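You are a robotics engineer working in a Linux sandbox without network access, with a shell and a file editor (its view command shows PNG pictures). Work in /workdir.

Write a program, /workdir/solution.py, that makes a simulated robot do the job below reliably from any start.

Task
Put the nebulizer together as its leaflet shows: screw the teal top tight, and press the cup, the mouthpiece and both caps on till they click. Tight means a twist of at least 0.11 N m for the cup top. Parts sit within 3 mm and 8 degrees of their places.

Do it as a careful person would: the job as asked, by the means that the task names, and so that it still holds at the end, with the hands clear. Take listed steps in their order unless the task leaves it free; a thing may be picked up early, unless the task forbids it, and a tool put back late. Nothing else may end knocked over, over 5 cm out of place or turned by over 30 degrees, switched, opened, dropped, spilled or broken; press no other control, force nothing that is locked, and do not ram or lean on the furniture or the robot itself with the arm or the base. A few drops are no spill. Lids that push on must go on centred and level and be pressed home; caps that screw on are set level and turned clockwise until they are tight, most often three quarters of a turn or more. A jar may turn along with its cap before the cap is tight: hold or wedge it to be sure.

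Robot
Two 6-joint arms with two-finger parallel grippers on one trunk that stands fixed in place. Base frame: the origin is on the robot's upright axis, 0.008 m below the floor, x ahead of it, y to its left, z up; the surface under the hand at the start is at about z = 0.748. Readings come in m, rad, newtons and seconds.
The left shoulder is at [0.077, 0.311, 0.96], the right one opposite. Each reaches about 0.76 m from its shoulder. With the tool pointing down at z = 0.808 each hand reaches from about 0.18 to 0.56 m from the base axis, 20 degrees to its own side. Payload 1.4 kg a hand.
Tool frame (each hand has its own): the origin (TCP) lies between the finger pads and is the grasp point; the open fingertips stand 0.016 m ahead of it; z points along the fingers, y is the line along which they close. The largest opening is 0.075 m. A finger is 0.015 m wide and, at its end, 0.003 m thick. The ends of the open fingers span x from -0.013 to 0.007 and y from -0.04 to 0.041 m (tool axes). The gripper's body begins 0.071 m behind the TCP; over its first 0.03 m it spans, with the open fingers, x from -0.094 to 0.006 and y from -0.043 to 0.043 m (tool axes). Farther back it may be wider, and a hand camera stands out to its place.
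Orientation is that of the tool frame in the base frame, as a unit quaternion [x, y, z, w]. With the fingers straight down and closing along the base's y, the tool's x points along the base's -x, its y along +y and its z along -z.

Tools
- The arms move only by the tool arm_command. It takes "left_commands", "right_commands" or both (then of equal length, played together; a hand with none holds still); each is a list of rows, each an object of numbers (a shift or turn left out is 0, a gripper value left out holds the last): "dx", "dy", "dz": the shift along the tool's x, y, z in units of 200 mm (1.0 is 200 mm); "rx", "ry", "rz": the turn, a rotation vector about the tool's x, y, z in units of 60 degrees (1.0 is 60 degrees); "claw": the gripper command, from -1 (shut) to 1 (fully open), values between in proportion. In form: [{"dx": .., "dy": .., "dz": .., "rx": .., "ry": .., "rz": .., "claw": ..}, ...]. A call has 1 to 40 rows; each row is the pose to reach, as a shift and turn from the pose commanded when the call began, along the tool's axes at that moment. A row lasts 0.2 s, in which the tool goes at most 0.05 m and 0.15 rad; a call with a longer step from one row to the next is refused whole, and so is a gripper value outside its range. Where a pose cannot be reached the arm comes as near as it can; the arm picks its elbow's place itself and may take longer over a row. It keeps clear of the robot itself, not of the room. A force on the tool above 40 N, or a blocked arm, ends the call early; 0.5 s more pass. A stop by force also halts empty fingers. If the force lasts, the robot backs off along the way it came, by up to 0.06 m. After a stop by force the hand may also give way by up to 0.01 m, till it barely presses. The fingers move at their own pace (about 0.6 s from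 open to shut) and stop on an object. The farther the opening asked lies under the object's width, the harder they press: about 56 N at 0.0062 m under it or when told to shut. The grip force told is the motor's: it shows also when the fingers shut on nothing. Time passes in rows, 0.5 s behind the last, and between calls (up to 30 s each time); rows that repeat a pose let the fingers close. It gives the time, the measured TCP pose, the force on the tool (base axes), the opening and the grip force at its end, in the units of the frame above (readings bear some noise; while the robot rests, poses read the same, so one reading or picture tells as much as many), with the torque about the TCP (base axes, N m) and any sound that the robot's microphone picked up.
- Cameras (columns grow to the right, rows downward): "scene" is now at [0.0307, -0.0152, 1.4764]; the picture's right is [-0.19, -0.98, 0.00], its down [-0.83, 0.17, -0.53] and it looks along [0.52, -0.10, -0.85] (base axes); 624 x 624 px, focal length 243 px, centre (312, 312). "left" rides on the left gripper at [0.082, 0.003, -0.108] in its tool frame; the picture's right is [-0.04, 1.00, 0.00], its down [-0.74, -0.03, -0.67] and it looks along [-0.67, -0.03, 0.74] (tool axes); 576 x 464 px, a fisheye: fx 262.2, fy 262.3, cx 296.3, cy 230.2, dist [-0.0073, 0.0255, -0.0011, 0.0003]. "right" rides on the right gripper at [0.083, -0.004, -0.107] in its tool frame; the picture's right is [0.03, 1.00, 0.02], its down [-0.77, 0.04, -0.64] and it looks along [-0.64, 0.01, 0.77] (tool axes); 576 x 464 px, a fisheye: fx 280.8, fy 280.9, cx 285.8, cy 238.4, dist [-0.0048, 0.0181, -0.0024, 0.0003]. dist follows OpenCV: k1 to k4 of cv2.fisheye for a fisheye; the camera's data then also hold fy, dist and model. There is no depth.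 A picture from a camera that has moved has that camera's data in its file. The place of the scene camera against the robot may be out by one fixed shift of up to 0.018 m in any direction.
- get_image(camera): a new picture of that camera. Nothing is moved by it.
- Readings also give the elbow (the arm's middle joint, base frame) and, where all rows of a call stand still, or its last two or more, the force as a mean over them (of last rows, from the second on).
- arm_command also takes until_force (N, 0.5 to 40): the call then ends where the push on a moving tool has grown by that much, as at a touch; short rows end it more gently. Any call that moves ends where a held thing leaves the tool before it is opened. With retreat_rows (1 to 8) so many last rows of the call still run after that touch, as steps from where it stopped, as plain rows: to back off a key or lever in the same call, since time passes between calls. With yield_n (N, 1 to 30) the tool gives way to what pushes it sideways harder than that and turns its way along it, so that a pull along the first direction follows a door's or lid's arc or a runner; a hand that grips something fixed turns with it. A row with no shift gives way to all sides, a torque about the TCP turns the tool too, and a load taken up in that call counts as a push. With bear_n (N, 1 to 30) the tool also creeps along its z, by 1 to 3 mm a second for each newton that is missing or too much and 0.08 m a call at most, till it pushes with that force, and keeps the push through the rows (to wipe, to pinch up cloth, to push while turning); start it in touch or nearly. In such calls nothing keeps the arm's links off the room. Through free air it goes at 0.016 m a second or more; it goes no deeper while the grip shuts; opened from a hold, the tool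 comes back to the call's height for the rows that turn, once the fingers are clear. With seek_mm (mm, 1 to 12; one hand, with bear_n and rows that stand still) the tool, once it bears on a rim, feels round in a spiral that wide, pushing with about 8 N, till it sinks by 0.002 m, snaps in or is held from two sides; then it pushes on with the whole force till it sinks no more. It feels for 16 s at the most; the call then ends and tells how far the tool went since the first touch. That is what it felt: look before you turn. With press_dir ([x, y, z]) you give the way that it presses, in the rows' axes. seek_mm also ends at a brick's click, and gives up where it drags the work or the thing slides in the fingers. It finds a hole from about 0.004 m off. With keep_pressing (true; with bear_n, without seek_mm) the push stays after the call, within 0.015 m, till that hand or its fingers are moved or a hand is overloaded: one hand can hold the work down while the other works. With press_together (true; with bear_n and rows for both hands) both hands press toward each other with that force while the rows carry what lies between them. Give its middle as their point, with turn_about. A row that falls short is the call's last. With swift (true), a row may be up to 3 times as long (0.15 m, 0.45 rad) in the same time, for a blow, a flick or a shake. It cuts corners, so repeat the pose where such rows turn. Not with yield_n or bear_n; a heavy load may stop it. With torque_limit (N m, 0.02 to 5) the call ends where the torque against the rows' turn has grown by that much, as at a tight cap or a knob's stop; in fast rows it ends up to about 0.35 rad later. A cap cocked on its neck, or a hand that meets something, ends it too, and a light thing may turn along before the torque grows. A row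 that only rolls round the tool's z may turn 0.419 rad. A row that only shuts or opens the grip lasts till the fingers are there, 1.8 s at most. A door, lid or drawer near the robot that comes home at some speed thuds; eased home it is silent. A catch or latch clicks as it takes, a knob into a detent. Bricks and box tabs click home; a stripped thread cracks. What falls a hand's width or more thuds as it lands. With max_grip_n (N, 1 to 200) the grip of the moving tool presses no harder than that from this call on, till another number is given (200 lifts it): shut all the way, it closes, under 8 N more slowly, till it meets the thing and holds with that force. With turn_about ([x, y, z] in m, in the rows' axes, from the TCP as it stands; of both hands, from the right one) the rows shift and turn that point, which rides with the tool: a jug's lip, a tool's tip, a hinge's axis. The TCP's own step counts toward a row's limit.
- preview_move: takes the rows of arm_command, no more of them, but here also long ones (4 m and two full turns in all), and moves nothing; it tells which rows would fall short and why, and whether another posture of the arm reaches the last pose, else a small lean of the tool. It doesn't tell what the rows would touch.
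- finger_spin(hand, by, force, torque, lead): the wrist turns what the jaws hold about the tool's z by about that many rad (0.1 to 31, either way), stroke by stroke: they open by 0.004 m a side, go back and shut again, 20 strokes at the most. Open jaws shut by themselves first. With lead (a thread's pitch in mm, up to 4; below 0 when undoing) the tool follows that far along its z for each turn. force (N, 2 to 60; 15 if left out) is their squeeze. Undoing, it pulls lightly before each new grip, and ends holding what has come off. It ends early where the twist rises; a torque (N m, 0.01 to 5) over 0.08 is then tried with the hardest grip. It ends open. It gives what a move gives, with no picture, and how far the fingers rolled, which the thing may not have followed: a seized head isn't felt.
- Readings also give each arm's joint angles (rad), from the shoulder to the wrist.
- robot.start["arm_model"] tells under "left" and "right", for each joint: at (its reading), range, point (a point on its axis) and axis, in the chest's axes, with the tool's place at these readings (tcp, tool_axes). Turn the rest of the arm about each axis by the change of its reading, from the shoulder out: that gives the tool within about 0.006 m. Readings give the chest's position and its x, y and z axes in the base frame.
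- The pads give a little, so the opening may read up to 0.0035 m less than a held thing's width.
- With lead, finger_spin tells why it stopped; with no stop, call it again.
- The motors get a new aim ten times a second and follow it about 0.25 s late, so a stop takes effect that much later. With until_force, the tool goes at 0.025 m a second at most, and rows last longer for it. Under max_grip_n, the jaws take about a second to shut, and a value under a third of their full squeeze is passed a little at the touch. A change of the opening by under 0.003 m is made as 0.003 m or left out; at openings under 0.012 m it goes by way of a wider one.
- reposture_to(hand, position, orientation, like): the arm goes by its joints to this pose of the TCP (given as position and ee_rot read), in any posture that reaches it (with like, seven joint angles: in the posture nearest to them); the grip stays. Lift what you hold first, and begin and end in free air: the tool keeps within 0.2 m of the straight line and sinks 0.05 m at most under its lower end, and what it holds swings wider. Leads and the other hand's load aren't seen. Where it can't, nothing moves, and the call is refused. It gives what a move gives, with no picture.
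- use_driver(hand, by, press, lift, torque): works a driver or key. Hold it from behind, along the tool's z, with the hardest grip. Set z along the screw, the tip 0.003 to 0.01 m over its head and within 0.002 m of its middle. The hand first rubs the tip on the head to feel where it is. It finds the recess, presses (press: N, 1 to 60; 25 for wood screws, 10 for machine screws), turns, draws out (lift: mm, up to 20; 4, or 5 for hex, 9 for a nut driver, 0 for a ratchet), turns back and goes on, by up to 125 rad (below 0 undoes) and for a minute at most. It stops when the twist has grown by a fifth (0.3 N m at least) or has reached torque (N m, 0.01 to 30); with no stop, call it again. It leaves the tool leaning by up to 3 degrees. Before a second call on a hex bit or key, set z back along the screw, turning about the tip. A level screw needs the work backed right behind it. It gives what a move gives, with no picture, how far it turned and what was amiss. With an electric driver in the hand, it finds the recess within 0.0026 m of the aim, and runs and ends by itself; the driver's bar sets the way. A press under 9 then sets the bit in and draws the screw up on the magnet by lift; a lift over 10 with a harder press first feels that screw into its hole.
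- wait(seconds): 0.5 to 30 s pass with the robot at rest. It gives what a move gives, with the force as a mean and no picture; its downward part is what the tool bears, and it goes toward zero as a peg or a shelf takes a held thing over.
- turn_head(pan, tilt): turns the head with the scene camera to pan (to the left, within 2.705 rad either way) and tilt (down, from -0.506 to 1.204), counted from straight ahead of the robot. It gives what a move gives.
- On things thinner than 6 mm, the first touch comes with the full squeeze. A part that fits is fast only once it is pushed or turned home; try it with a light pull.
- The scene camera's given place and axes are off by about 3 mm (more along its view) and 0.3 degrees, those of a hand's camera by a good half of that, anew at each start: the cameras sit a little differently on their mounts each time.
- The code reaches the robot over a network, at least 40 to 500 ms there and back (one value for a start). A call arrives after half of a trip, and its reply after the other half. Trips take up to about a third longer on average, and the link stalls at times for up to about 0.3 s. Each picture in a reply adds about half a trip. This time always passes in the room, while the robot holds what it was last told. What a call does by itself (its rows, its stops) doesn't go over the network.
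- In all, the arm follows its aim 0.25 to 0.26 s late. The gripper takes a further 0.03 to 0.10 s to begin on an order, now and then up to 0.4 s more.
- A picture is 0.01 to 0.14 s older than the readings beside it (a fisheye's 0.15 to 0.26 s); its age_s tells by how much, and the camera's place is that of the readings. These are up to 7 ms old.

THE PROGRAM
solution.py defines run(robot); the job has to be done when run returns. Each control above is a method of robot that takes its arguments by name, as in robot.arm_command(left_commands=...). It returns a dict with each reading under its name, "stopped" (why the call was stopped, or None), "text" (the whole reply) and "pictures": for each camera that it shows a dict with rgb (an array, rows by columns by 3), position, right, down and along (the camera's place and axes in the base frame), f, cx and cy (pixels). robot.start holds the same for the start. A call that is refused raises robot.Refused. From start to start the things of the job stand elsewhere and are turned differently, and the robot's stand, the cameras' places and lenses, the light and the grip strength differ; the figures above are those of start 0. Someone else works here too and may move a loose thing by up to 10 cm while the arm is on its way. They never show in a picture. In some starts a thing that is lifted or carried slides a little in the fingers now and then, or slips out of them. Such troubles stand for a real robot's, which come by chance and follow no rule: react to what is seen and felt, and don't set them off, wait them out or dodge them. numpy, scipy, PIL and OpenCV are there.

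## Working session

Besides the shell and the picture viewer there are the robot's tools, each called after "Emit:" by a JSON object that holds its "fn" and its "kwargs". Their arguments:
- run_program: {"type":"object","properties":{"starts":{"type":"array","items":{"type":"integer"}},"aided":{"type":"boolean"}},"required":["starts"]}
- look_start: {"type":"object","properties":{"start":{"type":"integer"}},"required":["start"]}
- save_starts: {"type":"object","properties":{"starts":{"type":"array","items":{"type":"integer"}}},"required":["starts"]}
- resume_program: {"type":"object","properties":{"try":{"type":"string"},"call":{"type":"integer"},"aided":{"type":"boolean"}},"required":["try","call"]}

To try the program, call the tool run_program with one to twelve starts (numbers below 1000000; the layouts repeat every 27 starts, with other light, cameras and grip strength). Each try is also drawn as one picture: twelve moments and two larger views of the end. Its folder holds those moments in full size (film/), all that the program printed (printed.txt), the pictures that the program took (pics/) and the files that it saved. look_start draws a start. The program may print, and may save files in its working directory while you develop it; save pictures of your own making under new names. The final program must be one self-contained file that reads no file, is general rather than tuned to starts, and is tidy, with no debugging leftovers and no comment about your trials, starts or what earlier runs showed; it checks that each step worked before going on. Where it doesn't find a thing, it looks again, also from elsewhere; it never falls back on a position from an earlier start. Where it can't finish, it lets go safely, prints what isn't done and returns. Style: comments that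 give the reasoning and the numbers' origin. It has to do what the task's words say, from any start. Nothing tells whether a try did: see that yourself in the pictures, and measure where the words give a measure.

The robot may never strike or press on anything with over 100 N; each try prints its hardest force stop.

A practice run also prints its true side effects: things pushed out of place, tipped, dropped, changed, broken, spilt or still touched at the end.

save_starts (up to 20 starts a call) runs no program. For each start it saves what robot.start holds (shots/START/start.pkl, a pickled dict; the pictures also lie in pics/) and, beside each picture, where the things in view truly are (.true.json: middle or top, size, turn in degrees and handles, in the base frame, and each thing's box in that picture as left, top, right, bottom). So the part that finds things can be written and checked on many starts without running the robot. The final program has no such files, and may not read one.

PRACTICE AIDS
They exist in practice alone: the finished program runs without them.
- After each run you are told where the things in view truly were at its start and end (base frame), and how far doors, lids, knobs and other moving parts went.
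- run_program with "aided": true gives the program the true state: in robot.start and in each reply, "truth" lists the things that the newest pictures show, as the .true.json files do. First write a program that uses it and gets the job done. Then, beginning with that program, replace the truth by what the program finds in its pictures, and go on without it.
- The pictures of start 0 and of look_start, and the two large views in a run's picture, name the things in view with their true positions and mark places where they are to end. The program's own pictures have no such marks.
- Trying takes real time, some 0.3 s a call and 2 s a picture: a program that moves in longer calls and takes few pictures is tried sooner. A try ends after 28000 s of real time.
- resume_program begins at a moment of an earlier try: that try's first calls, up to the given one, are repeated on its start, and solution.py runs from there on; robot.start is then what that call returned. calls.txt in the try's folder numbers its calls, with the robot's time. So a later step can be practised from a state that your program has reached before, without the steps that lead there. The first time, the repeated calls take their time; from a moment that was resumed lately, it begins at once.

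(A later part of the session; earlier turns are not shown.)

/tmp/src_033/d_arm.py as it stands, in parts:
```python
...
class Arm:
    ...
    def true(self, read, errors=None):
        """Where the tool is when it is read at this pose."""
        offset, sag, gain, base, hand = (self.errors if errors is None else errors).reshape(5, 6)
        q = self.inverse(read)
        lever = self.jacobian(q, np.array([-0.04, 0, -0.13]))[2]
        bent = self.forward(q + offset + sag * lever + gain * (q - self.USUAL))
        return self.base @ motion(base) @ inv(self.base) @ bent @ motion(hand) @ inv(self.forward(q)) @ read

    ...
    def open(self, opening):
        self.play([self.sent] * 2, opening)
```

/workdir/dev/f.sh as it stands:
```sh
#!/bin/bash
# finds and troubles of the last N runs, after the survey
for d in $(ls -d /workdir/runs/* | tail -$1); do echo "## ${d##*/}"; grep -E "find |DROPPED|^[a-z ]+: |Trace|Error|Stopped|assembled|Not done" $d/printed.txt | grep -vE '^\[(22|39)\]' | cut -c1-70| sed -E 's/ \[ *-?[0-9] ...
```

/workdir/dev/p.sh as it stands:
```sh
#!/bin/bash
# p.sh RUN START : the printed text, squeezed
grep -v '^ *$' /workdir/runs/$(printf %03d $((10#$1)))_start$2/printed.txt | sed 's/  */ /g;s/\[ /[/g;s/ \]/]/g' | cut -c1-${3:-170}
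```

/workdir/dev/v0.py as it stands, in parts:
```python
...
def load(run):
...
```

Emit:
{"fn": "run_program", "kwargs": {"starts": [245,246,247,248,249,251], "aided": true}}

```text
start 245: the program ran to its end; ended at 1610 s after 820 calls; force stops 0; side effects: none; picture: runs/044_start245/film.png
truly, at the start (base frame, m): nebulizer compressor middle [0.535, 0.073, 0.778], turned -86.0 degrees; air filter middle [0.432, 0.266, 0.754], turned -81.0 degrees; saline vial middle [0.468, 0.358, 0.766], turned 97.0 degrees; mist baffle middle [0.477, 0.291, 0.764], turned -109.0 degrees; filter cap middle [0.432, 0.339, 0.757], turned 144.0 degrees; medicine cup middle [0.526, -0.089, 0.77], turned 178.0 degrees; cup top middle [0.522, -0.158, 0.762], turned -110.0 degrees; mouthpiece middle [0.597, -0.153, 0.766], turned 179.0 degrees; valve cap middle [0.611, -0.09, 0.749], turned -168.0 degrees; nebulizer filter tray middle [0.462, 0.313, 0.746], turned -81.0 degrees
truly, at the end (base frame, m): nebulizer compressor middle [0.535, 0.073, 0.778], turned -85.0 degrees; saline vial middle [0.502, 0.127, 0.823], turned 70.0 degrees; mist baffle middle [0.546, 0.026, 0.847], turned -133.0 degrees; filter cap middle [0.556, 0.131, 0.814], turned 117.0 degrees; medicine cup middle [0.547, 0.026, 0.83], turned -180.0 degrees; cup top middle [0.547, 0.026, 0.87], turned 149.0 degrees; mouthpiece middle [0.526, 0.022, 0.901], turned -80.0 degrees; valve cap middle [0.547, 0.026, 0.926], turned -162.0 degrees; nebulizer filter tray middle [0.462, 0.313, 0.746], turned -81.0 degrees

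start 246: the program ran to its end; ended at 1177 s after 809 calls; force stops 0; side effects: none; picture: runs/044_start246/film.png
truly, at the start (base frame, m): nebulizer compressor middle [0.596, -0.12, 0.776], turned -113.0 degrees; air filter middle [0.548, 0.088, 0.752], turned -92.0 degrees; saline vial middle [0.625, 0.172, 0.764], turned -174.0 degrees; mist baffle middle [0.637, 0.134, 0.762], turned 45.0 degrees; filter cap middle [0.55, 0.163, 0.755], turned 62.0 degrees; medicine cup middle [0.488, -0.294, 0.768], turned -145.0 degrees; cup top middle [0.478, -0.379, 0.76], turned -42.0 degrees; mouthpiece middle [0.56, -0.361, 0.764], turned 178.0 degrees; valve cap middle [0.559, -0.273, 0.747], turned 112.0 degrees; nebulizer cup tray middle [0.521, -0.339, 0.745], turned -92.0 degrees
truly, at the end (base frame, m): nebulizer compressor middle [0.596, -0.12, 0.776], turned -113.0 degrees; saline vial middle [0.592, -0.055, 0.823], turned 164.0 degrees; mist baffle middle [0.584, -0.169, 0.848], turned 13.0 degrees; filter cap middle [0.643, -0.077, 0.814], turned 40.0 degrees; medicine cup middle [0.584, -0.169, 0.831], turned -140.0 degrees; cup top middle [0.584, -0.169, 0.871], turned -26.0 degrees; mouthpiece middle [0.565, -0.16, 0.903], turned -116.0 degrees; valve cap middle [0.584, -0.169, 0.929], turned 29.0 degrees; nebulizer cup tray middle [0.517, -0.339, 0.745], turned -92.0 degrees

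start 247: the program ran to its end; ended at 1326 s after 881 calls; force stops 0; side effects: none; picture: runs/044_start247/film.png
truly, at the start (base frame, m): nebulizer compressor middle [0.557, 0.043, 0.785], turned -88.0 degrees; air filter middle [0.456, 0.204, 0.763], turned 94.0 degrees; saline vial middle [0.52, 0.24, 0.774], turned 52.0 degrees; mist baffle middle [0.533, 0.177, 0.772], turned -77.0 degrees; filter cap middle [0.494, 0.282, 0.766], turned 145.0 degrees; medicine cup middle [0.531, -0.24, 0.77], turned 103.0 degrees; cup top middle [0.543, -0.343, 0.767], turned 108.0 degrees; mouthpiece middle [0.572, -0.198, 0.774], turned -158.0 degrees; valve cap middle [0.538, -0.144, 0.758], turned 95.0 degrees; nebulizer filter tray middle [0.505, 0.241, 0.755], turned -85.0 degrees; nebulizer cup tray middle [0.531, -0.194, 0.757], turned -68.0 degrees
truly, at the end (base frame, m): nebulizer compressor middle [0.557, 0.043, 0.785], turned -88.0 degrees; saline vial middle [0.528, 0.096, 0.829], turned 41.0 degrees; mist baffle middle [0.567, -0.003, 0.853], turned -74.0 degrees; filter cap middle [0.58, 0.098, 0.821], turned 134.0 degrees; medicine cup middle [0.566, -0.003, 0.836], turned -87.0 degrees; cup top middle [0.566, -0.003, 0.874], turned -165.0 degrees; mouthpiece middle [0.546, -0.003, 0.904], turned -88.0 degrees; valve cap middle [0.566, -0.003, 0.928], turned 112.0 degrees; nebulizer filter tray middle [0.505, 0.241, 0.755], turned -85.0 degrees; nebulizer cup tray middle [0.53, -0.193, 0.757], turned -68.0 degrees

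start 248: the program ran to its end; ended at 2066 s after 1064 calls; force stops 0; side effects: none; picture: runs/044_start248/film.png
truly, at the start (base frame, m): nebulizer compressor middle [0.551, -0.011, 0.771], turned -89.0 degrees; air filter middle [0.44, 0.179, 0.748], turned -72.0 degrees; saline vial middle [0.445, 0.247, 0.76], turned 65.0 degrees; mist baffle middle [0.483, 0.19, 0.758], turned 110.0 degrees; filter cap middle [0.416, 0.277, 0.751], turned 5.0 degrees; medicine cup middle [0.52, -0.179, 0.764], turned -137.0 degrees; cup top middle [0.565, -0.333, 0.752], turned -76.0 degrees; mouthpiece middle [0.586, -0.208, 0.749], turned -177.0 degrees; valve cap middle [0.592, -0.139, 0.744], turned 167.0 degrees; nebulizer filter tray middle [0.461, 0.228, 0.741], turned -72.0 degrees
truly, at the end (base frame, m): nebulizer compressor middle [0.551, -0.011, 0.771], turned -89.0 degrees; saline vial middle [0.523, 0.042, 0.815], turned 24.0 degrees; mist baffle middle [0.56, -0.057, 0.838], turned 68.0 degrees; filter cap middle [0.575, 0.043, 0.806], turned -24.0 degrees; medicine cup middle [0.56, -0.057, 0.822], turned -135.0 degrees; cup top middle [0.56, -0.057, 0.859], turned 82.0 degrees; mouthpiece middle [0.54, -0.058, 0.889], turned -88.0 degrees; valve cap middle [0.527, -0.145, 0.747], turned -169.0 degrees; nebulizer filter tray middle [0.461, 0.228, 0.741], turned -72.0 degrees; nebulizer cup tray middle [0.559, -0.212, 0.742], turned -77.0 degrees; grey wash basket middle [0.674, 0.519, 0.783], turned -76.0 degrees

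start 249: the program ran to its end; ended at 1821 s after 1173 calls; force stops 0; side effects: none; picture: runs/044_start249/film.png
truly, at the start (base frame, m): nebulizer compressor middle [0.528, 0.075, 0.776], turned -87.0 degrees; air filter middle [0.388, 0.26, 0.754], turned -30.0 degrees; saline vial middle [0.462, 0.388, 0.765], turned -152.0 degrees; mist baffle middle [0.473, 0.27, 0.763], turned -76.0 degrees; filter cap middle [0.386, 0.367, 0.757], turned -14.0 degrees; medicine cup middle [0.506, -0.092, 0.769], turned -95.0 degrees; cup top middle [0.565, -0.271, 0.758], turned -179.0 degrees; mouthpiece middle [0.57, -0.157, 0.765], turned 175.0 degrees; valve cap middle [0.567, -0.092, 0.749], turned -163.0 degrees; nebulizer filter tray middle [0.431, 0.316, 0.746], turned -81.0 degrees
truly, at the end (base frame, m): nebulizer compressor middle [0.528, 0.075, 0.776], turned -87.0 degrees; saline vial middle [0.499, 0.127, 0.82], turned 37.0 degrees; mist baffle middle [0.538, 0.029, 0.843], turned -122.0 degrees; filter cap middle [0.551, 0.129, 0.811], turned -27.0 degrees; medicine cup middle [0.538, 0.029, 0.827], turned -113.0 degrees; cup top middle [0.538, 0.029, 0.864], turned -123.0 degrees; mouthpiece middle [0.518, 0.027, 0.894], turned -85.0 degrees; valve cap middle [0.537, 0.029, 0.918], turned 30.0 degrees; nebulizer filter tray middle [0.431, 0.316, 0.746], turned -81.0 degrees; nebulizer cup tray middle [0.528, -0.137, 0.748], turned -93.0 degrees; grey wash basket middle [0.627, 0.619, 0.796], turned -75.0 degrees

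start 251: the program ran to its end; ended at 1009 s after 686 calls; force stops 0; side effects: none; picture: runs/044_start251/film.png
truly, at the start (base frame, m): nebulizer compressor middle [0.56, -0.17, 0.785], turned -94.0 degrees; air filter middle [0.507, 0.022, 0.761], turned -99.0 degrees; saline vial middle [0.616, 0.105, 0.773], turned -36.0 degrees; mist baffle middle [0.573, 0.053, 0.771], turned 67.0 degrees; filter cap middle [0.507, 0.107, 0.764], turned 11.0 degrees; medicine cup middle [0.45, -0.334, 0.777], turned 38.0 degrees; cup top middle [0.419, -0.398, 0.769], turned -134.0 degrees; mouthpiece middle [0.503, -0.414, 0.773], turned 164.0 degrees; valve cap middle [0.501, -0.325, 0.756], turned 156.0 degrees; nebulizer cup tray middle [0.471, -0.385, 0.755], turned -106.0 degrees
truly, at the end (base frame, m): nebulizer compressor middle [0.56, -0.17, 0.785], turned -94.0 degrees; saline vial middle [0.536, -0.111, 0.831], turned -68.0 degrees; mist baffle middle [0.565, -0.219, 0.855], turned 46.0 degrees; filter cap middle [0.59, -0.116, 0.822], turned -22.0 degrees; medicine cup middle [0.565, -0.219, 0.838], turned 52.0 degrees; cup top middle [0.565, -0.219, 0.877], turned -177.0 degrees; mouthpiece middle [0.544, -0.218, 0.909], turned -93.0 degrees; valve cap middle [0.565, -0.219, 0.934], turned -176.0 degrees; nebulizer cup tray middle [0.468, -0.384, 0.755], turned -105.0 degrees
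```

```bash
cd /workdir; dev/f.sh 6; dev/p.sh 44 248 170 | grep -A60 "DROPPED valve" | head -70
```

```text
## 044_start245
DROPPED mouthpiece 0.0;! the mouthpiece has slipped out of the fingers;valve cap 0.57;mouthpiece 0.24;mouthpiece 0.21;mouthpiece 0.2;mouthpiece 0.23;! the mouthpiece is not to be found;valve cap 0.58;mouthpiece 0.31;DROPPED valve cap 0.0;! the valve cap has slipped out of the fingers;valve cap 0.58;The nebulizer is assembled.;

## 044_start246
! the mist baffle is no longer where it was;mist baffle 0.54;DROPPED mouthpiece 0.7;! the mouthpiece has slipped out of the fingers;valve cap 0.56;mouthpiece 0.39;! the right hand was stopped: stopped in row 5 (right hand):;valve cap 0.55;mouthpiece 0.46;DROPPED valve cap 0.0;! the valve cap has slipped out of the fingers;valve cap 0.55;The nebulizer is assembled.;

## 044_start247
! the air filter has not gone into its place;! the filter cap is no longer where it was;mist baffle 0.53;filter cap 0.47;saline vial 0.43;DROPPED mist baffle 0.0;! the mist baffle has slipped out of the fingers;mist baffle 0.51;DROPPED cup top 0.0;! the cup top has slipped out of the fingers;cup top 0.45;DROPPED mouthpiece 0.0;! the mouthpiece has slipped out of the fingers;mouthpiece 0.41;valve cap 0.51;DROPPED valve cap 0.0;! the valve cap has slipped out of the fingers;valve cap 0.6;The nebulizer is assembled.;

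## 044_start248
DROPPED mist baffle 0.0;! the mist baffle has slipped out of the fingers;mist baffle 0.51;DROPPED cup top 0.0;! the cup top has slipped out of the fingers;valve cap 0.58;mouthpiece 0.39;cup top 0.28;cup top 0.27;cup top 0.36;DROPPED mouthpiece 0.0;! the mouthpiece has slipped out of the fingers;valve cap 0.59;mouthpiece 0.38;DROPPED valve cap 0.0;! the valve cap has slipped out of the fingers;valve cap 0.21;valve cap 0.22;! the valve cap cannot be taken as it seems to lie;valve cap 0.22;valve cap 0.25;! the valve cap cannot be taken as it seems to lie;valve cap 0.2;valve cap 0.23;! the valve cap cannot be taken as it seems to lie;! the valve cap is not to be found;valve cap 0.21;valve cap 0.24;! the valve cap cannot be taken as it seems to lie;! the valve cap is not to be found;valve cap 0.21;valve cap 0.33;! the valve cap cannot be taken as it seems to lie;valve cap 0.19;valve cap 0.24;! the valve cap cannot be taken as it seems to lie;Stopped: the valve cap could not be fitted;Not done: valve cap;

## 044_start249
DROPPED saline vial 0.0;! the saline vial has slipped out of the fingers;mist baffle 0.51;saline vial 0.45;saline vial 0.4;DROPPED medicine cup 0.0;! the medicine cup has slipped out of the fingers;valve cap 0.61;cup top 0.46;mouthpiece 0.45;medicine cup 0.48;DROPPED mist baffle 0.0;! the mist baffle has slipped out of the fingers;mist baffle 0.48;mist baffle 0.38;DROPPED cup top 0.0;! the cup top has slipped out of the fingers;valve cap 0.6;cup top 0.48;mouthpiece 0.45;DROPPED mouthpiece 0.0;! the mouthpiece has slipped out of the fingers;valve cap 0.59;mouthpiece 0.5;mouthpiece 0.42;DROPPED valve cap 0.0;! the valve cap has slipped out of the fingers;valve cap 0.49;valve cap 0.41;The nebulizer is assembled.;

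## 044_start251
DROPPED mouthpiece 0.0;! the mouthpiece has slipped out of the fingers;valve cap 0.57;mouthpiece 0.36;DROPPED valve cap 0.0;! the valve cap has slipped out of the fingers;valve cap 0.56;! the valve cap is no longer where it was;valve cap 0.59;The nebulizer is assembled.;

[728] DROPPED valve cap 0.0
valve cap: the valve cap has slipped out of the fingers
[729] TROUBLE _pick_drop
[748] find valve cap 0.21 [510.51 -143.84 766.11] -0.1
[748] shade valve cap 0.49 -0.19 1
[748] shade valve cap 0.26 -0.13 1
[748] shade valve cap 0.5 -0.14 1
[748] shade valve cap 0.47 -0.37 1
[748] votes -0.84 [-0.83 -0.55 -0.09] {'yaw': -169.0, 'tilt': 164}
[754] find valve cap 0.22 [510.01 -143.92 762.73] 1.0
[754] shade valve cap 0.5 0.43 1
[754] shade valve cap 0.55 0.51 1
[754] shade valve cap 0.61 0.31 1
[754] votes 0.24 [0.03 -0.09 1.] {'yaw': -169.0, 'tilt': 164}
[754] == valve cap None
[754] detour inf
valve cap: the valve cap cannot be taken as it seems to lie
[754] TROUBLE advance
[765] find valve cap 0.22 [509.94 -143.38 762.84] 1.0
[765] shade valve cap 0.84 0.31 1
[765] shade valve cap 0.88 0.35 1
[765] shade valve cap 0.83 0.22 1
[765] shade valve cap 0.81 0.3 1
[765] votes 0.09 [0.04 -0.11 0.99] {'yaw': -169.0, 'tilt': 164}
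[771] find valve cap 0.25 [509.72 -143.16 763.79] 1.0
[771] shade valve cap 0.49 0.69 1
[771] shade valve cap 0.57 0.5 1
[771] shade valve cap 0.67 0.52 1
[771] votes 0.5 [0.05 -0.15 0.99] {'yaw': -169.0, 'tilt': 164}
[771] == valve cap None
[771] detour inf
valve cap: the valve cap cannot be taken as it seems to lie
[771] TROUBLE advance
[808] find valve cap 0.2 [510.04 -143.94 762.76] 1.0
[808] shade valve cap 0.89 0.35 1
[808] shade valve cap 0.88 0.4 1
[808] shade valve cap 0.86 0.25 1
[808] votes 0.17 [0.01 -0.16 0.99] {'yaw': -169.0, 'tilt': 164}
[814] find valve cap 0.23 [509.69 -143.88 763.29] 1.0
[814] shade valve cap 0.39 0.66 1
[814] shade valve cap 0.49 0.84 1
[814] shade valve cap 0.63 0.64 1
[814] votes 0.67 [0.06 -0.21 0.98] {'yaw': -169.0, 'tilt': 164}
[814] == valve cap None
[814] detour inf
valve cap: the valve cap cannot be taken as it seems to lie
[814] TROUBLE advance
valve cap: the valve cap is not to be found
[910] TROUBLE find
[921] find valve cap 0.21 [511.77 -144.12 765.9] -0.0
[921] shade valve cap 0.4 -0.1 1
[921] shade valve cap 0.39 -0.17 1
[921] shade valve cap 0.39 -0.24 1
[921] votes -0.52 [-0.99 0.11 -0.05] {'yaw': -169.0, 'tilt': 164}
[927] find valve cap 0.24 [510.08 -143.77 763.08] 1.0
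[927] shade valve cap 0.46 0.65 1
[927] shade valve cap 0.54 0.66 1
[927] shade valve cap 0.64 0.41 1
[927] votes 0.47 [0.05 -0.13 0.99] {'yaw': -169.0, 'tilt': 164}
[927] == valve cap None
[927] detour inf
```

```bash
cd /workdir; ls shots | wc -l; f=$(ls shots/*/pics/*scene*.true.json | head -1); head -c 900 $f; python3 - <<'EOF'
import glob,json,collections
c=collections.defaultdict(collections.Counter)
for d in glob.glob('/workdir/shots/*'):
    seen={}
    for f in glob.glob(d+'/pics/*.true.json'):
        j=json.load(open(f))
        th=j if isinstance(j,list) else j.get('things',j)
        for t in (th if isinstance(th,list) else [dict(v,name=k) for k,v in th.items()]):
            seen[t.get('name')]=t
    for n,t in seen.items():
        c[n][round(t.get('tilt',0)/10)*10]+=1
for n in c: print(n,dict(c[n]))
EOF
```

```text
101
{"time_s": 0.0, "things": [{"name": "nebulizer compressor", "centre": [0.518, -0.033, 0.786], "size": [0.179, 0.122, 0.076], "yaw": -111.0, "tilt": 0, "foot_top_z": [0.748, 0.824], "box": [259, 282, 316, 322]}, {"name": "air filter", "centre": [0.499, 0.211, 0.764], "size": [0.018, 0.018, 0.024], "yaw": 72.0, "tilt": 0, "foot_top_z": [0.751, 0.776], "box": [215, 316, 223, 324]}, {"name": "saline vial", "centre": [0.566, 0.278, 0.775], "size": [0.013, 0.013, 0.047], "yaw": 14.0, "tilt": 0, "foot_top_z": [0.751, 0.798], "box": [195, 300, 203, 310]}, {"name": "mist baffle", "centre": [0.572, 0.175, 0.773], "size": [0.026, 0.026, 0.043], "yaw": 88.0, "tilt": 0, "foot_top_z": [0.751, 0.795], "box": [225, 295, 233, 304]}, {"name": "filter cap", "centre": [0.487, 0.273, 0.766], "size": [0.032, 0.032, 0.03], "yaw": 80.0, "tilt": 0, "foot_top_z": [0.751, 0.782], "box": [194, 319, 207, 332]}, {"nanebulizer compressor {0: 101}
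air filter {0: 101}
saline vial {0: 101}
mist baffle {0: 101}
filter cap {0: 101}
medicine cup {0: 72, 90: 25, 80: 4}
cup top {0: 101}
mouthpiece {0: 89, 90: 12}
valve cap {0: 101}
nebulizer cup tray {0: 89}
nebulizer filter tray {0: 78}
nebulizer leaflet {0: 2}
```

```bash
cd /workdir; cat src/h_plans.py
```

```text
# ------------------------------------------------------------ choosing a grasp

SPREAD = 0.016      # the fingers pass a part this much wider than it is
RELEASE = 0.008     # and open this much wider to let go
# A part arrives this far over what takes it. That is higher than all else on
# the compressor, so it does no harm if the compressor has been moved meanwhile.
HOVER = 0.035


@dataclass
class Hold:
    """One way to hold a part."""
    arm: Arm
    pinch: np.ndarray   # on the part's axis between the pads, with y along their closing line
    pitch: float        # of the fingers against that axis
    ahead: float        # how far that axis lies ahead of the TCP
    spread: float       # how much wider than the part the fingers come
    width: float        # of the part there
    cost: float
    roughly: bool = False   # fit to set the part in its place, but not to make it fast

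    @property
    def grasp(self):
        """The tool in the part's axes. The part's axis runs through the middle
        of the pads and leaves them at the fingertips."""
        return self.pinch @ attitude(0, self.pitch) @ shift((1 + 4 * np.sin(self.pitch)) * MM, 0, -self.ahead)


class Planner(Surveyor):
    """Weighs all grasps of both hands by reach, room and hold."""

    def __init__(self, robot):
        super().__init__(robot)
        self.grasps_tried = []      # the tool's poses, in the step at hand
        self.tried = Counter()      # and how often each thing has happened in it

    def holds(self, arm, name, lying):
        """Each height and pitch at which the pads get a fair hold. A part that lies
        may have to be taken nearer to the fingertips, and one that is hemmed in
        with the fingers less far open. Both are less safe."""
        manners = [(7 * MM, SPREAD, 0), (7 * MM, 0.7 * SPREAD, 4)]
        if lying:
            manners += [(10 * MM, SPREAD, 0.75), (12 * MM, SPREAD, 2), (12 * MM, 0.7 * SPREAD, 6)]
        for radius, low, high in np.array(KINDS[name].grips) * self.scale * MM:
            wall = np.outer(np.arange(low, high, 0.5 * MM), UP)
            heights = np.arange(low + 3.5 * MM, high + 9 * MM, min(2.5 * MM, (high - low) / 9))
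            for (ahead, spread, risk), height, pitch in itertools.product(manners, heights, range(-175, 176, 7)):
                hold = Hold(arm, shift(z=height), pitch * DEG, ahead, spread, 2 * radius, 0.0)
                x, _, z = carry(inv(hold.grasp), wall).T / MM
                touching = 0.5 * np.sum((abs(z) < 15) & (x < 6) & (x > 0.75 * z - 17))
                if touching >= 4:
                    yield replace(hold, cost=10 / (touching - 2) + risk)

    def awkwardness(self, hold, pose, lift, wider, margin, cloud):
        """A cost that grows as things come within a margin of the hand, and as
        the joints near their ends at this pose or when lifted from it."""
        arm = hold.arm
        # The fingers have to point downward, and neither may be under the part.
        if pose[2, 2] > 0 or abs(pose[2, 1]) > 0.6:
            return np.inf
        ease = min(arm.ease(pose), arm.ease(shift(z=lift) @ pose))
        if ease < 0.1:
            return np.inf
        gap = self.clearance(arm.shape(hold.width, hold.width + wider), pose, cloud, most=8 * MM)
        if gap < 1 * MM:
            return np.inf
        return 0.25 / min(ease, 0.6) + (margin / gap) ** 2 + 0.3 * abs(arm.joints(pose)[5]) + 2 * (1 + pose[2, 2])

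    def putting(self, name, hold, grasp, target, cloud):
        """The cost of arriving at a target, for each spin."""
        lift = KINDS[name].entry * MM + HOVER
        return np.array([self.awkwardness(hold, target @ spin @ grasp, lift, RELEASE, 3 * MM, cloud) for spin in SPINS])

    def snagging(self, name, hold, grasp):
        """A cost for fingers that shut close to a wider piece of the part: they would turn it."""
        skin = self.solids[name].skin
        wider = skin[norm(skin[:, :2], axis=1) > hold.width / 2 + 0.7 * MM]
        gap = hold.arm.shape(hold.width).gap(carry(inv(grasp), wider), 6 * MM)
        return 3 * MM / gap if gap > 1 * MM else np.inf

    def staleness(self, tool):
        """A cost for a grasp like one that has not led to the end of this step before."""
        return sum(2 for tried in self.grasps_tried
                   if norm((tool - tried)[:3, 3]) < 0.02 and norm(twist(inv(tried) @ tool)[3:]) < 20 * DEG)

    def leeway(self, name, roughly):
        """The spins by which a part may arrive turned: any for a round part, and
        up to a quarter turn for the mouthpiece if it is to be taken anew there."""
        return range(24) if not KINDS[name].spout else range(-6, 7) if roughly else [0]

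    def plan(self, name, pose, target, roughly=False):
        """The best hold to take a part from a pose to a target, or None."""
        cloud, best = self.obstacles(name), None
        near = [cloud[norm(cloud - end[:3, 3], axis=1) < 0.22] for end in (pose, target)]
        lying = min(pose[2, 2], target[2, 2]) < 0.8
        # Twice the 3 mm by which a hand may be off, and more once that has proved too little.
        margin = (6 + 3 * self.tried["caught"]) * MM
        for hold in itertools.chain(*(self.holds(arm, name, lying) for arm in self.arms)):
            grasp, least = hold.grasp, best.cost if best else np.inf
            if hold.cost > least:
                continue
            taking = np.array([self.awkwardness(hold, pose @ spin @ grasp, 0.06, hold.spread, margin, near[0])
                               for spin in SPINS])
            for k in np.flatnonzero(taking < np.inf):
                spun = SPINS[k] @ grasp
                taking[k] += hold.cost + self.snagging(name, hold, spun) + self.staleness(pose @ spun)
            if taking.min() < least:
                putting = self.putting(name, hold, grasp, target, near[1])
                costs = taking + np.min([np.roll(putting, k) for k in self.leeway(name, roughly)], 0)
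                if costs.min() < least:
                    best = replace(hold, pinch=SPINS[costs.argmin()] @ hold.pinch, cost=costs.min(), roughly=roughly)
        return best

    def best_spin(self, arm, target):
        """How the held part is best turned about its axis at a target, or None."""
        name, grasp = arm.held.name, inv(arm.held.pose)
        costs = self.putting(name, arm.hold, grasp, target, self.obstacles())
        # A wrist that leans over to the other arm's side takes that one's view.
        costs += [3 * max(0, -arm.mirror * (target @ spin @ grasp)[1, 2] - 0.2) for spin in SPINS]
        best = min(self.leeway(name, arm.hold.roughly), key=lambda k: costs[k])
        return SPINS[best] if costs[best] < np.inf else None

    def plan_home(self, name, pose):
        """A part that lies can only be held sidelong, which is no hold to press
        or screw with. It is set in its place first and then taken from above."""
        roughly = pose[2, 2] < 0.8
        return self.plan(name, pose, self.home(name, roughly), roughly)

    def lay_bys(self, name, arm, shaky=False):
        """Poses in which a part can rest on a bare place of the table near an arm.
        The tall parts stand shakily, so that is only a last resort for them."""
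        cloud, kind = self.obstacles(name)[:, :2], KINDS[name]
        spot = max(itertools.product(np.arange(0.33, 0.5, 0.02), np.arange(-0.4, 0.4, 0.02)),
                   key=lambda at: min(norm(cloud - at, axis=1).min(), 0.11) - 0.1 * abs(at[1] + 0.1 * arm.mirror))
        attitudes = tilted(0) + kind.rests if kind.height < 50 else kind.rests + tilted(0) * shaky
        return [shift(*spot) @ rest for laid in attitudes if laid[2, 2] > -0.9
                for rest in self.rests(name, [laid], TABLE)[::4]]

    def plan_detour(self, name):
        """(cost, hold, pose) to put a part down so that it can be taken home from there."""
        part, ways = self.things[name], []
        nearer = self.arms[int(part.middle[1] < 0)]
        for arm in (nearer, self.other(nearer)):
            for between in self.lay_bys(name, arm):
                first = self.plan(name, part.pose, between)
                second = first and self.plan_home(name, between)
                if second:
                    ways.append((max(first.cost, second.cost) + 0.3 * min(first.cost, second.cost), first, between))
            if ways:
                break
        return min(ways, key=lambda way: way[0], default=(np.inf, None, None))
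```

```bash
cd /workdir; dev/final.sh; grep -nEi "dbg|draw\(|truth|open\(.*['\"]|pickle|start [0-9]|trial|earlier run|#DEV|TODO|XX" solution.py | head; sed -n 1,330p solution.py
```

```text
undefined set()
once []
attr never read set()
2216 lines; over 120: 0
658:        xx, xy, yy = (cv2.GaussianBlur((a * b).sum(2), (0, 0), 0.8) for a, b in ((dx, dx), (dx, dy), (dy, dy)))
661:        agreement = ((yy - xx) * np.cos(double) - 2 * xy * np.sin(double)) / (xx + yy + 0.2)
1263:    def withdraw(self, arm):
1825:        self.withdraw(arm)
1858:        self.withdraw(arm)
2144:                self.withdraw(arm)
"""Assemble the nebulizer.

The arms are soft and read their own pose some millimetres and degrees wrong,
so everything is measured by fitting the outlines of known solids to edges in
the pictures. The compressor serves as the target that calibrates both arms.
One hand carries a part, the other watches from the side while it is lined up.

Lengths are in metres unless a table says mm; poses are 4 x 4 matrices.
"""
import itertools
from collections import Counter
from contextlib import suppress
from dataclasses import dataclass, replace

import cv2
import numpy as np
from numpy.linalg import inv, norm
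from scipy.spatial import ConvexHull
from scipy.spatial.distance import cdist
from scipy.spatial.transform import Rotation

MM = 0.001
DEG = np.pi / 180
UP = np.array([0.0, 0.0, 1.0])


class Trouble(Exception):
    """A step did not work out; the text says why."""


class Missing(Trouble):
    """A part is not where it was thought to be."""


class Stopped(Trouble):
    """The robot cut a move short."""


# ------------------------------------------------------------------ geometry

def unit(v):
    return v / (norm(v, axis=-1, keepdims=True) + 1e-15)


def frame(axes, origin=(0, 0, 0)):
    pose = np.eye(4)
    pose[:3, :3], pose[:3, 3] = axes, origin
    return pose


def shift(x=0.0, y=0.0, z=0.0):
    return np.array([[1, 0, 0, x], [0, 1, 0, y], [0, 0, 1, z], [0, 0, 0, 1.0]])


def rx(angle):
    c, s = np.cos(angle), np.sin(angle)
    return np.array([[1, 0, 0, 0], [0, c, -s, 0], [0, s, c, 0], [0, 0, 0, 1]])


def ry(angle):
    c, s = np.cos(angle), np.sin(angle)
    return np.array([[c, 0, s, 0], [0, 1, 0, 0], [-s, 0, c, 0], [0, 0, 0, 1]])


def rz(angle):
    c, s = np.cos(angle), np.sin(angle)
    return np.array([[c, -s, 0, 0], [s, c, 0, 0], [0, 0, 1, 0], [0, 0, 0, 1]])


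def motion(six):
    """The pose for a shift and a rotation vector."""
    return frame(cv2.Rodrigues(np.array(six[3:], float))[0], six[:3])


def twist(pose):
    """The shift and rotation vector of a pose."""
    return np.r_[pose[:3, 3], Rotation.from_matrix(pose[:3, :3]).as_rotvec()]


def carry(pose, points):
    return points @ pose[:3, :3].T + pose[:3, 3]


def blend(start, end, share):
    """The pose that share of the straight way from start to end."""
    return start @ motion(share * twist(inv(start) @ end))


def about(point, turn):
    """A turn, made about a point instead of the origin."""
    return shift(*point) @ turn @ shift(*-point)


def attitude(heading, pitch):
    """Tool pointing down, then raised by pitch toward the heading."""
    return rz(heading) @ ry(np.pi - pitch)


def bearing(v):
    return np.arctan2(v[1], v[0])


def wrap(angle):
    return (angle + np.pi) % (2 * np.pi) - np.pi


def angle_between(a, b):
    return np.arccos(np.clip(unit(a) @ unit(b), -1, 1))


def thinned(points, spacing):
    return points[np.unique((points / spacing).round(), axis=0, return_index=True)[1]]


class Link:
    """A pose on a parent link. A fit may move it; give holds the standard
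    deviations (mm, then degrees) of that move along and about its own axes."""

    def __init__(self, local, parent=None, give=(0,) * 6):
        self.prior, self.parent = local, parent
        self.give = np.array(give) * np.repeat([MM, DEG], 3)
        self.moved = np.zeros(6)

    @property
    def local(self):
        return self.prior @ motion(self.moved * self.give) if self.moved.any() else self.prior

    @property
    def pose(self):
        return self.local if self.parent is None else self.parent.pose @ self.local

    def settle(self):
        self.prior, self.moved = self.local, np.zeros(6)

    def hangs_on(self, link):
        return self is link or (self.parent is not None and self.parent.hangs_on(link))


# -------------------------------------------------------------------- solids

class Hulls:
    """A body made of convex pieces, for sight lines and clearances."""

    def __init__(self, clouds):
        planes = [np.unique(ConvexHull(c).equations.round(6), axis=0) for c in clouds]
        most = max(map(len, planes))
        self.planes = np.array([np.resize(p, (most, 4)) for p in planes], np.float32).transpose(1, 0, 2)
        self.corners = np.vstack(clouds)
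        self.low, self.high = self.corners.min(0), self.corners.max(0)
        self.middle = (self.low + self.high) / 2
        self.radius = norm(self.corners - self.middle, axis=1).max()

    def sides(self, points):
        """How far the points lie outside of each plane: plane x piece x point."""
        return self.planes[..., :3] @ points.T.astype(np.float32) + self.planes[..., 3:]

    def gap(self, points, most):
        """The clearance to the nearest of the points, counted up to most."""
        near = points[((points > self.low - most) & (points < self.high + most)).all(1)]
        return min(most, float(self.sides(near).max(0).min())) if len(near) else most

    def hides(self, points, eye, swell):
        """Which sight lines from the eye to the points cross the swollen body."""
        at_point, at_eye = self.sides(points) - swell, self.sides(eye[None]) - swell
        fall = at_point - at_eye
        crossing = at_point / np.where(fall == 0, -1e-9, fall)
        enter = np.where(fall > 0, crossing, 0).max(0)
        leave = np.where(fall > 0, 1, crossing).min(0)
        return (np.maximum(enter, 0) < np.minimum(leave, 1)).any(0)


class Solid(Hulls):
    """A body of lofts: rings of points that run from its foot over its top."""

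    SPACING = 3 * MM

    def __init__(self, *lofts, creases_above=-1.0):
        edges, clouds, skin = [], [], []
        for rings in lofts:
            ahead = np.roll(rings, -1, 1)
            normal = unit(np.cross(ahead[1:] - rings[:-1], rings[1:] - ahead[:-1]))
            rise = np.diff(rings, axis=0)
            for i in range(1, len(rise)):
                edges.append(np.stack([(rings[i] + ahead[i]) / 2, ahead[i] - rings[i],
                                       normal[i - 1], normal[i]], 1))
            for i, step in enumerate(rise):
                count = int(norm(step, axis=1).max() / self.SPACING + 0.99)
                rows = [rings[i] + step * (k + 0.5) / count for k in range(count)]
                skin += rows + [rings[i + 1]]
                height = -step.mean(0) @ normal[0].mean(0)
                if height > 0.1 * MM:
                    clouds.append(np.vstack(rings[i:i + 2]))
                    edges += [np.stack([row, step / count, np.roll(normal[i], 1, 0), normal[i]], 1)
                              for row in rows]
        super().__init__(clouds)
        edges = np.vstack(edges)
        bend = (edges[:, 2] * edges[:, 3]).sum(1)
        self.points, self.along, self.face_a, self.face_b = edges[bend < 0.9999].transpose(1, 0, 2)
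        self.sharp = (bend[bend < 0.9999] < np.cos(50 * DEG)) & (self.points[:, 2] > creases_above)
        self.skin = thinned(np.vstack(skin), self.SPACING)

    def outline(self, eye):
        """The edge samples seen from the eye, and which of them are rims
        against a background and not just creases."""
        to_eye = eye - self.points
        front_a, front_b = (to_eye * self.face_a).sum(1) > 0, (to_eye * self.face_b).sum(1) > 0
        rim = front_a != front_b
        seen = np.flatnonzero(rim | (self.sharp & front_a))
        seen = seen[~self.hides(self.points[seen], eye, -0.05 * MM)]
        return seen, rim[seen]


def turned(profile, x=0.0, y=0.0):
    """The loft of a (radius, height) profile about an upright axis."""
    angles = np.arange(32) * np.pi / 16
    return np.array([np.c_[x + r * np.cos(angles), y + r * np.sin(angles), np.full(32, z)]
                     for r, z in [(0, profile[0][1])] + list(profile)])


def slab(half_x, half_y, corner, profile):
    """The loft of a rounded rectangle with an (inset, height) profile."""
    centres, outward = [], []
    signs = np.array([(1, 1), (-1, 1), (-1, -1), (1, -1), (1, 1)])
    for k in range(4):
        angles = (k + np.r_[np.linspace(0, 1, 6), np.ones(14)]) * np.pi / 2
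        outward.append(np.c_[np.cos(angles), np.sin(angles)])
        centres.append(np.r_[[signs[k]] * 5, np.linspace(signs[k], signs[k + 1], 16)[:-1]])
    centres, outward = np.vstack(centres) * [half_x - corner, half_y - corner], np.vstack(outward)
    rings = [np.c_[centres + outward * (corner - inset), np.full(len(centres), z)] for inset, z in profile]
    return np.array([rings[0] * UP] + rings + [rings[-1] * UP])


def spout(sections):
    """The loft along -y of ellipses (distance, height, half width, half thickness).
    Each is the polygon of the same 32 tangents, so that all faces are flat."""
    angles, half = np.arange(32) * np.pi / 16, np.pi / 32
    rings = []
    for y, z, a, b in [sections[0][:2] + (0, 0)] + list(sections) + [sections[-1][:2] + (0, 0)]:
        before, after = (np.hypot(a * np.sin(angles + k), b * np.cos(angles + k)) for k in (-half, half))
        corners = ((after + before) / np.cos(half) + 1j * (after - before) / np.sin(half)) / 2 * np.exp(1j * angles)
        rings.append(np.c_[-corners.imag, np.full(32, -y), z + corners.real])
    return np.array(rings)


def box(xs, ys, zs):
    return np.array(list(itertools.product(xs, ys, zs)), float)


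# ---------------------------------------------------------------- the things
# Shapes are in mm, measured by fitting outlines to pictures. A set of parts is
# some percent larger or smaller as a whole; that scale is measured on the spot.

@dataclass(frozen=True)
class Kind:
    """What is known beforehand about a part. Heights count from its foot."""
    profile: tuple      # (radius, height) from the foot over the top
    height: float
    grips: tuple        # (radius, lowest, highest) of the walls it may be held by
    rests: tuple        # the attitudes, other than upright, in which it can lie
    colour: tuple       # log red/green, blue/green and brightness against a tray's floor
    socket: tuple       # where its axis belongs on the compressor
    seat: float         # the height of its foot over the table when it is pushed home
    entry: float        # how far above that it first meets what takes it
    onto: str = None    # the part that it goes onto, if not the compressor
    bind: float = 0.0   # how far above it a push fit has to be pressed from; 0 for other parts
    squeeze: int = 200  # the grip's limit in N; 200 is the full grip of about 54 N
    spout: tuple = ()
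    tab: bool = False   # whether a flat tab, which may face any way, stands above the profile
    cap: bool = False   # whether only its hollow tells its foot from its top


def tilted(*degrees):
    return tuple(ry(tilt * DEG) for tilt in degrees)


FILTER_SOCKET, VIAL_SOCKET, CUP_SOCKET = (-56.1, 26.4), (-56.1, -27.7), (48.1, 8.3)
PLATE = 61.2        # height of the compressor's blue plate
FLOOR = 4.0         # height of a tray's floor

# In the leaflet's order. Its view from above has the spout toward the
# compressor's front, which is -y of both.
KINDS = {
    "air filter": Kind(
        profile=((9.7, 0.6), (9.7, 25.3), (0, 25.3)), height=26,
        grips=((10, 1, 25),), rests=tilted(90), colour=(0.03, -0.05, 0),
        socket=FILTER_SOCKET, seat=61, entry=13.5, squeeze=15),
    "filter cap": Kind(
        profile=((17.05, 0.4), (17.05, 31.3), (0, 31.3)), height=32,
        grips=((17, 1, 31),), rests=tilted(90), colour=(0.02, -0.01, -0.45),
        socket=FILTER_SOCKET, seat=61, entry=26, onto="air filter", bind=3, cap=True),
    "saline vial": Kind(
        profile=((6.7, 0.4), (6.7, 34.2), (2.9, 39.3), (0, 39.3)), height=50,
        grips=((7, 1, 34),), rests=tilted(90), colour=(0.3, 0.04, -0.3),
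        socket=VIAL_SOCKET, seat=61, entry=13.5, squeeze=15, tab=True),
    "medicine cup": Kind(
        profile=((7.8, 0.3), (7.8, 15.9), (16.1, 15.9), (20, 21.8), (19.85, 55.8), (16.85, 55.8), (16.85, 22)),
        height=56, grips=((20, 22, 55), (8, 1, 15.5)), rests=tilted(90, 180), colour=(0.03, -0.01, 0.05),
        socket=CUP_SOCKET, seat=65, entry=16, bind=4),
    "mist baffle": Kind(
        profile=((7.7, 0.4), (7.7, 23.3), (14.1, 23.3), (14.1, 23.8), (5.8, 26.2), (5.8, 45.5), (0, 45.5)),
        height=46, grips=((6, 27, 45.5),), rests=tilted(75, 111), colour=(-0.55, 0.45, -0.6),
        socket=CUP_SOCKET, seat=87, entry=16, onto="medicine cup", squeeze=25),
    "cup top": Kind(
        profile=((24.1, 0.2), (24.1, 12), (13.9, 27), (10.3, 27), (10.3, 41.6), (7.2, 41.6), (7.2, 30)),
        height=42, grips=((10.5, 28, 41.5), (24, 1, 12)), rests=tilted(115, 180), colour=(-0.85, 0.03, -0.7),
        socket=CUP_SOCKET, seat=118, entry=3, onto="medicine cup"),
    "mouthpiece": Kind(
        profile=((14.05, 0.3), (14.05, 42.2), (10.4, 42.2), (10.4, 49.8), (7.5, 49.8), (7.5, 42)), height=50,
        grips=((14, 1, 42), (10.5, 42.5, 49.5)), rests=tilted(90, -90) + (rx(38 * DEG), rx(170 * DEG)),
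        colour=(0.04, -0.04, -0.05), socket=CUP_SOCKET, seat=138.5, entry=14, onto="cup top", bind=9,
        spout=((8, 26.1, 8.8, 8.5), (56.2, 37.7, 13.55, 4.2))),
    "valve cap": Kind(
        profile=((14.4, 0.6), (14.4, 15.3), (0, 15.3)), height=16,
        grips=((14.5, 1, 15),), rests=tilted(90), colour=(-0.58, -0.48, -0.55),
        socket=CUP_SOCKET, seat=180, entry=8.5, onto="mouthpiece", bind=2, cap=True),
}

TRAYS = ("left tray", "right tray")
# A tray's ring (x, y, outer radius, inner radius, top) and peg (x, y, radius, top),
# under the names of the parts that they are for.
STANDS = {"small stands": {"saline vial": (-42, 36, 10.1, 7.3, 13), "mist baffle": (42, 36, 3.6, 18)},
          "large stands": {"medicine cup": (-42, -34.4, 14.8, 9.3, 21), "mouthpiece": (42, 36.4, 10.1, 19)}}


def part_solid(kind, scale):
    lofts = [turned(kind.profile)] + ([spout(kind.spout)] if kind.spout else [])
    solid = Solid(*(loft * scale * MM for loft in lofts))
    if kind.tab:
        # It counts as an obstacle only.
        tab = turned([(6, kind.height - 5), (6, kind.height)]).reshape(-1, 3)[::3]
```

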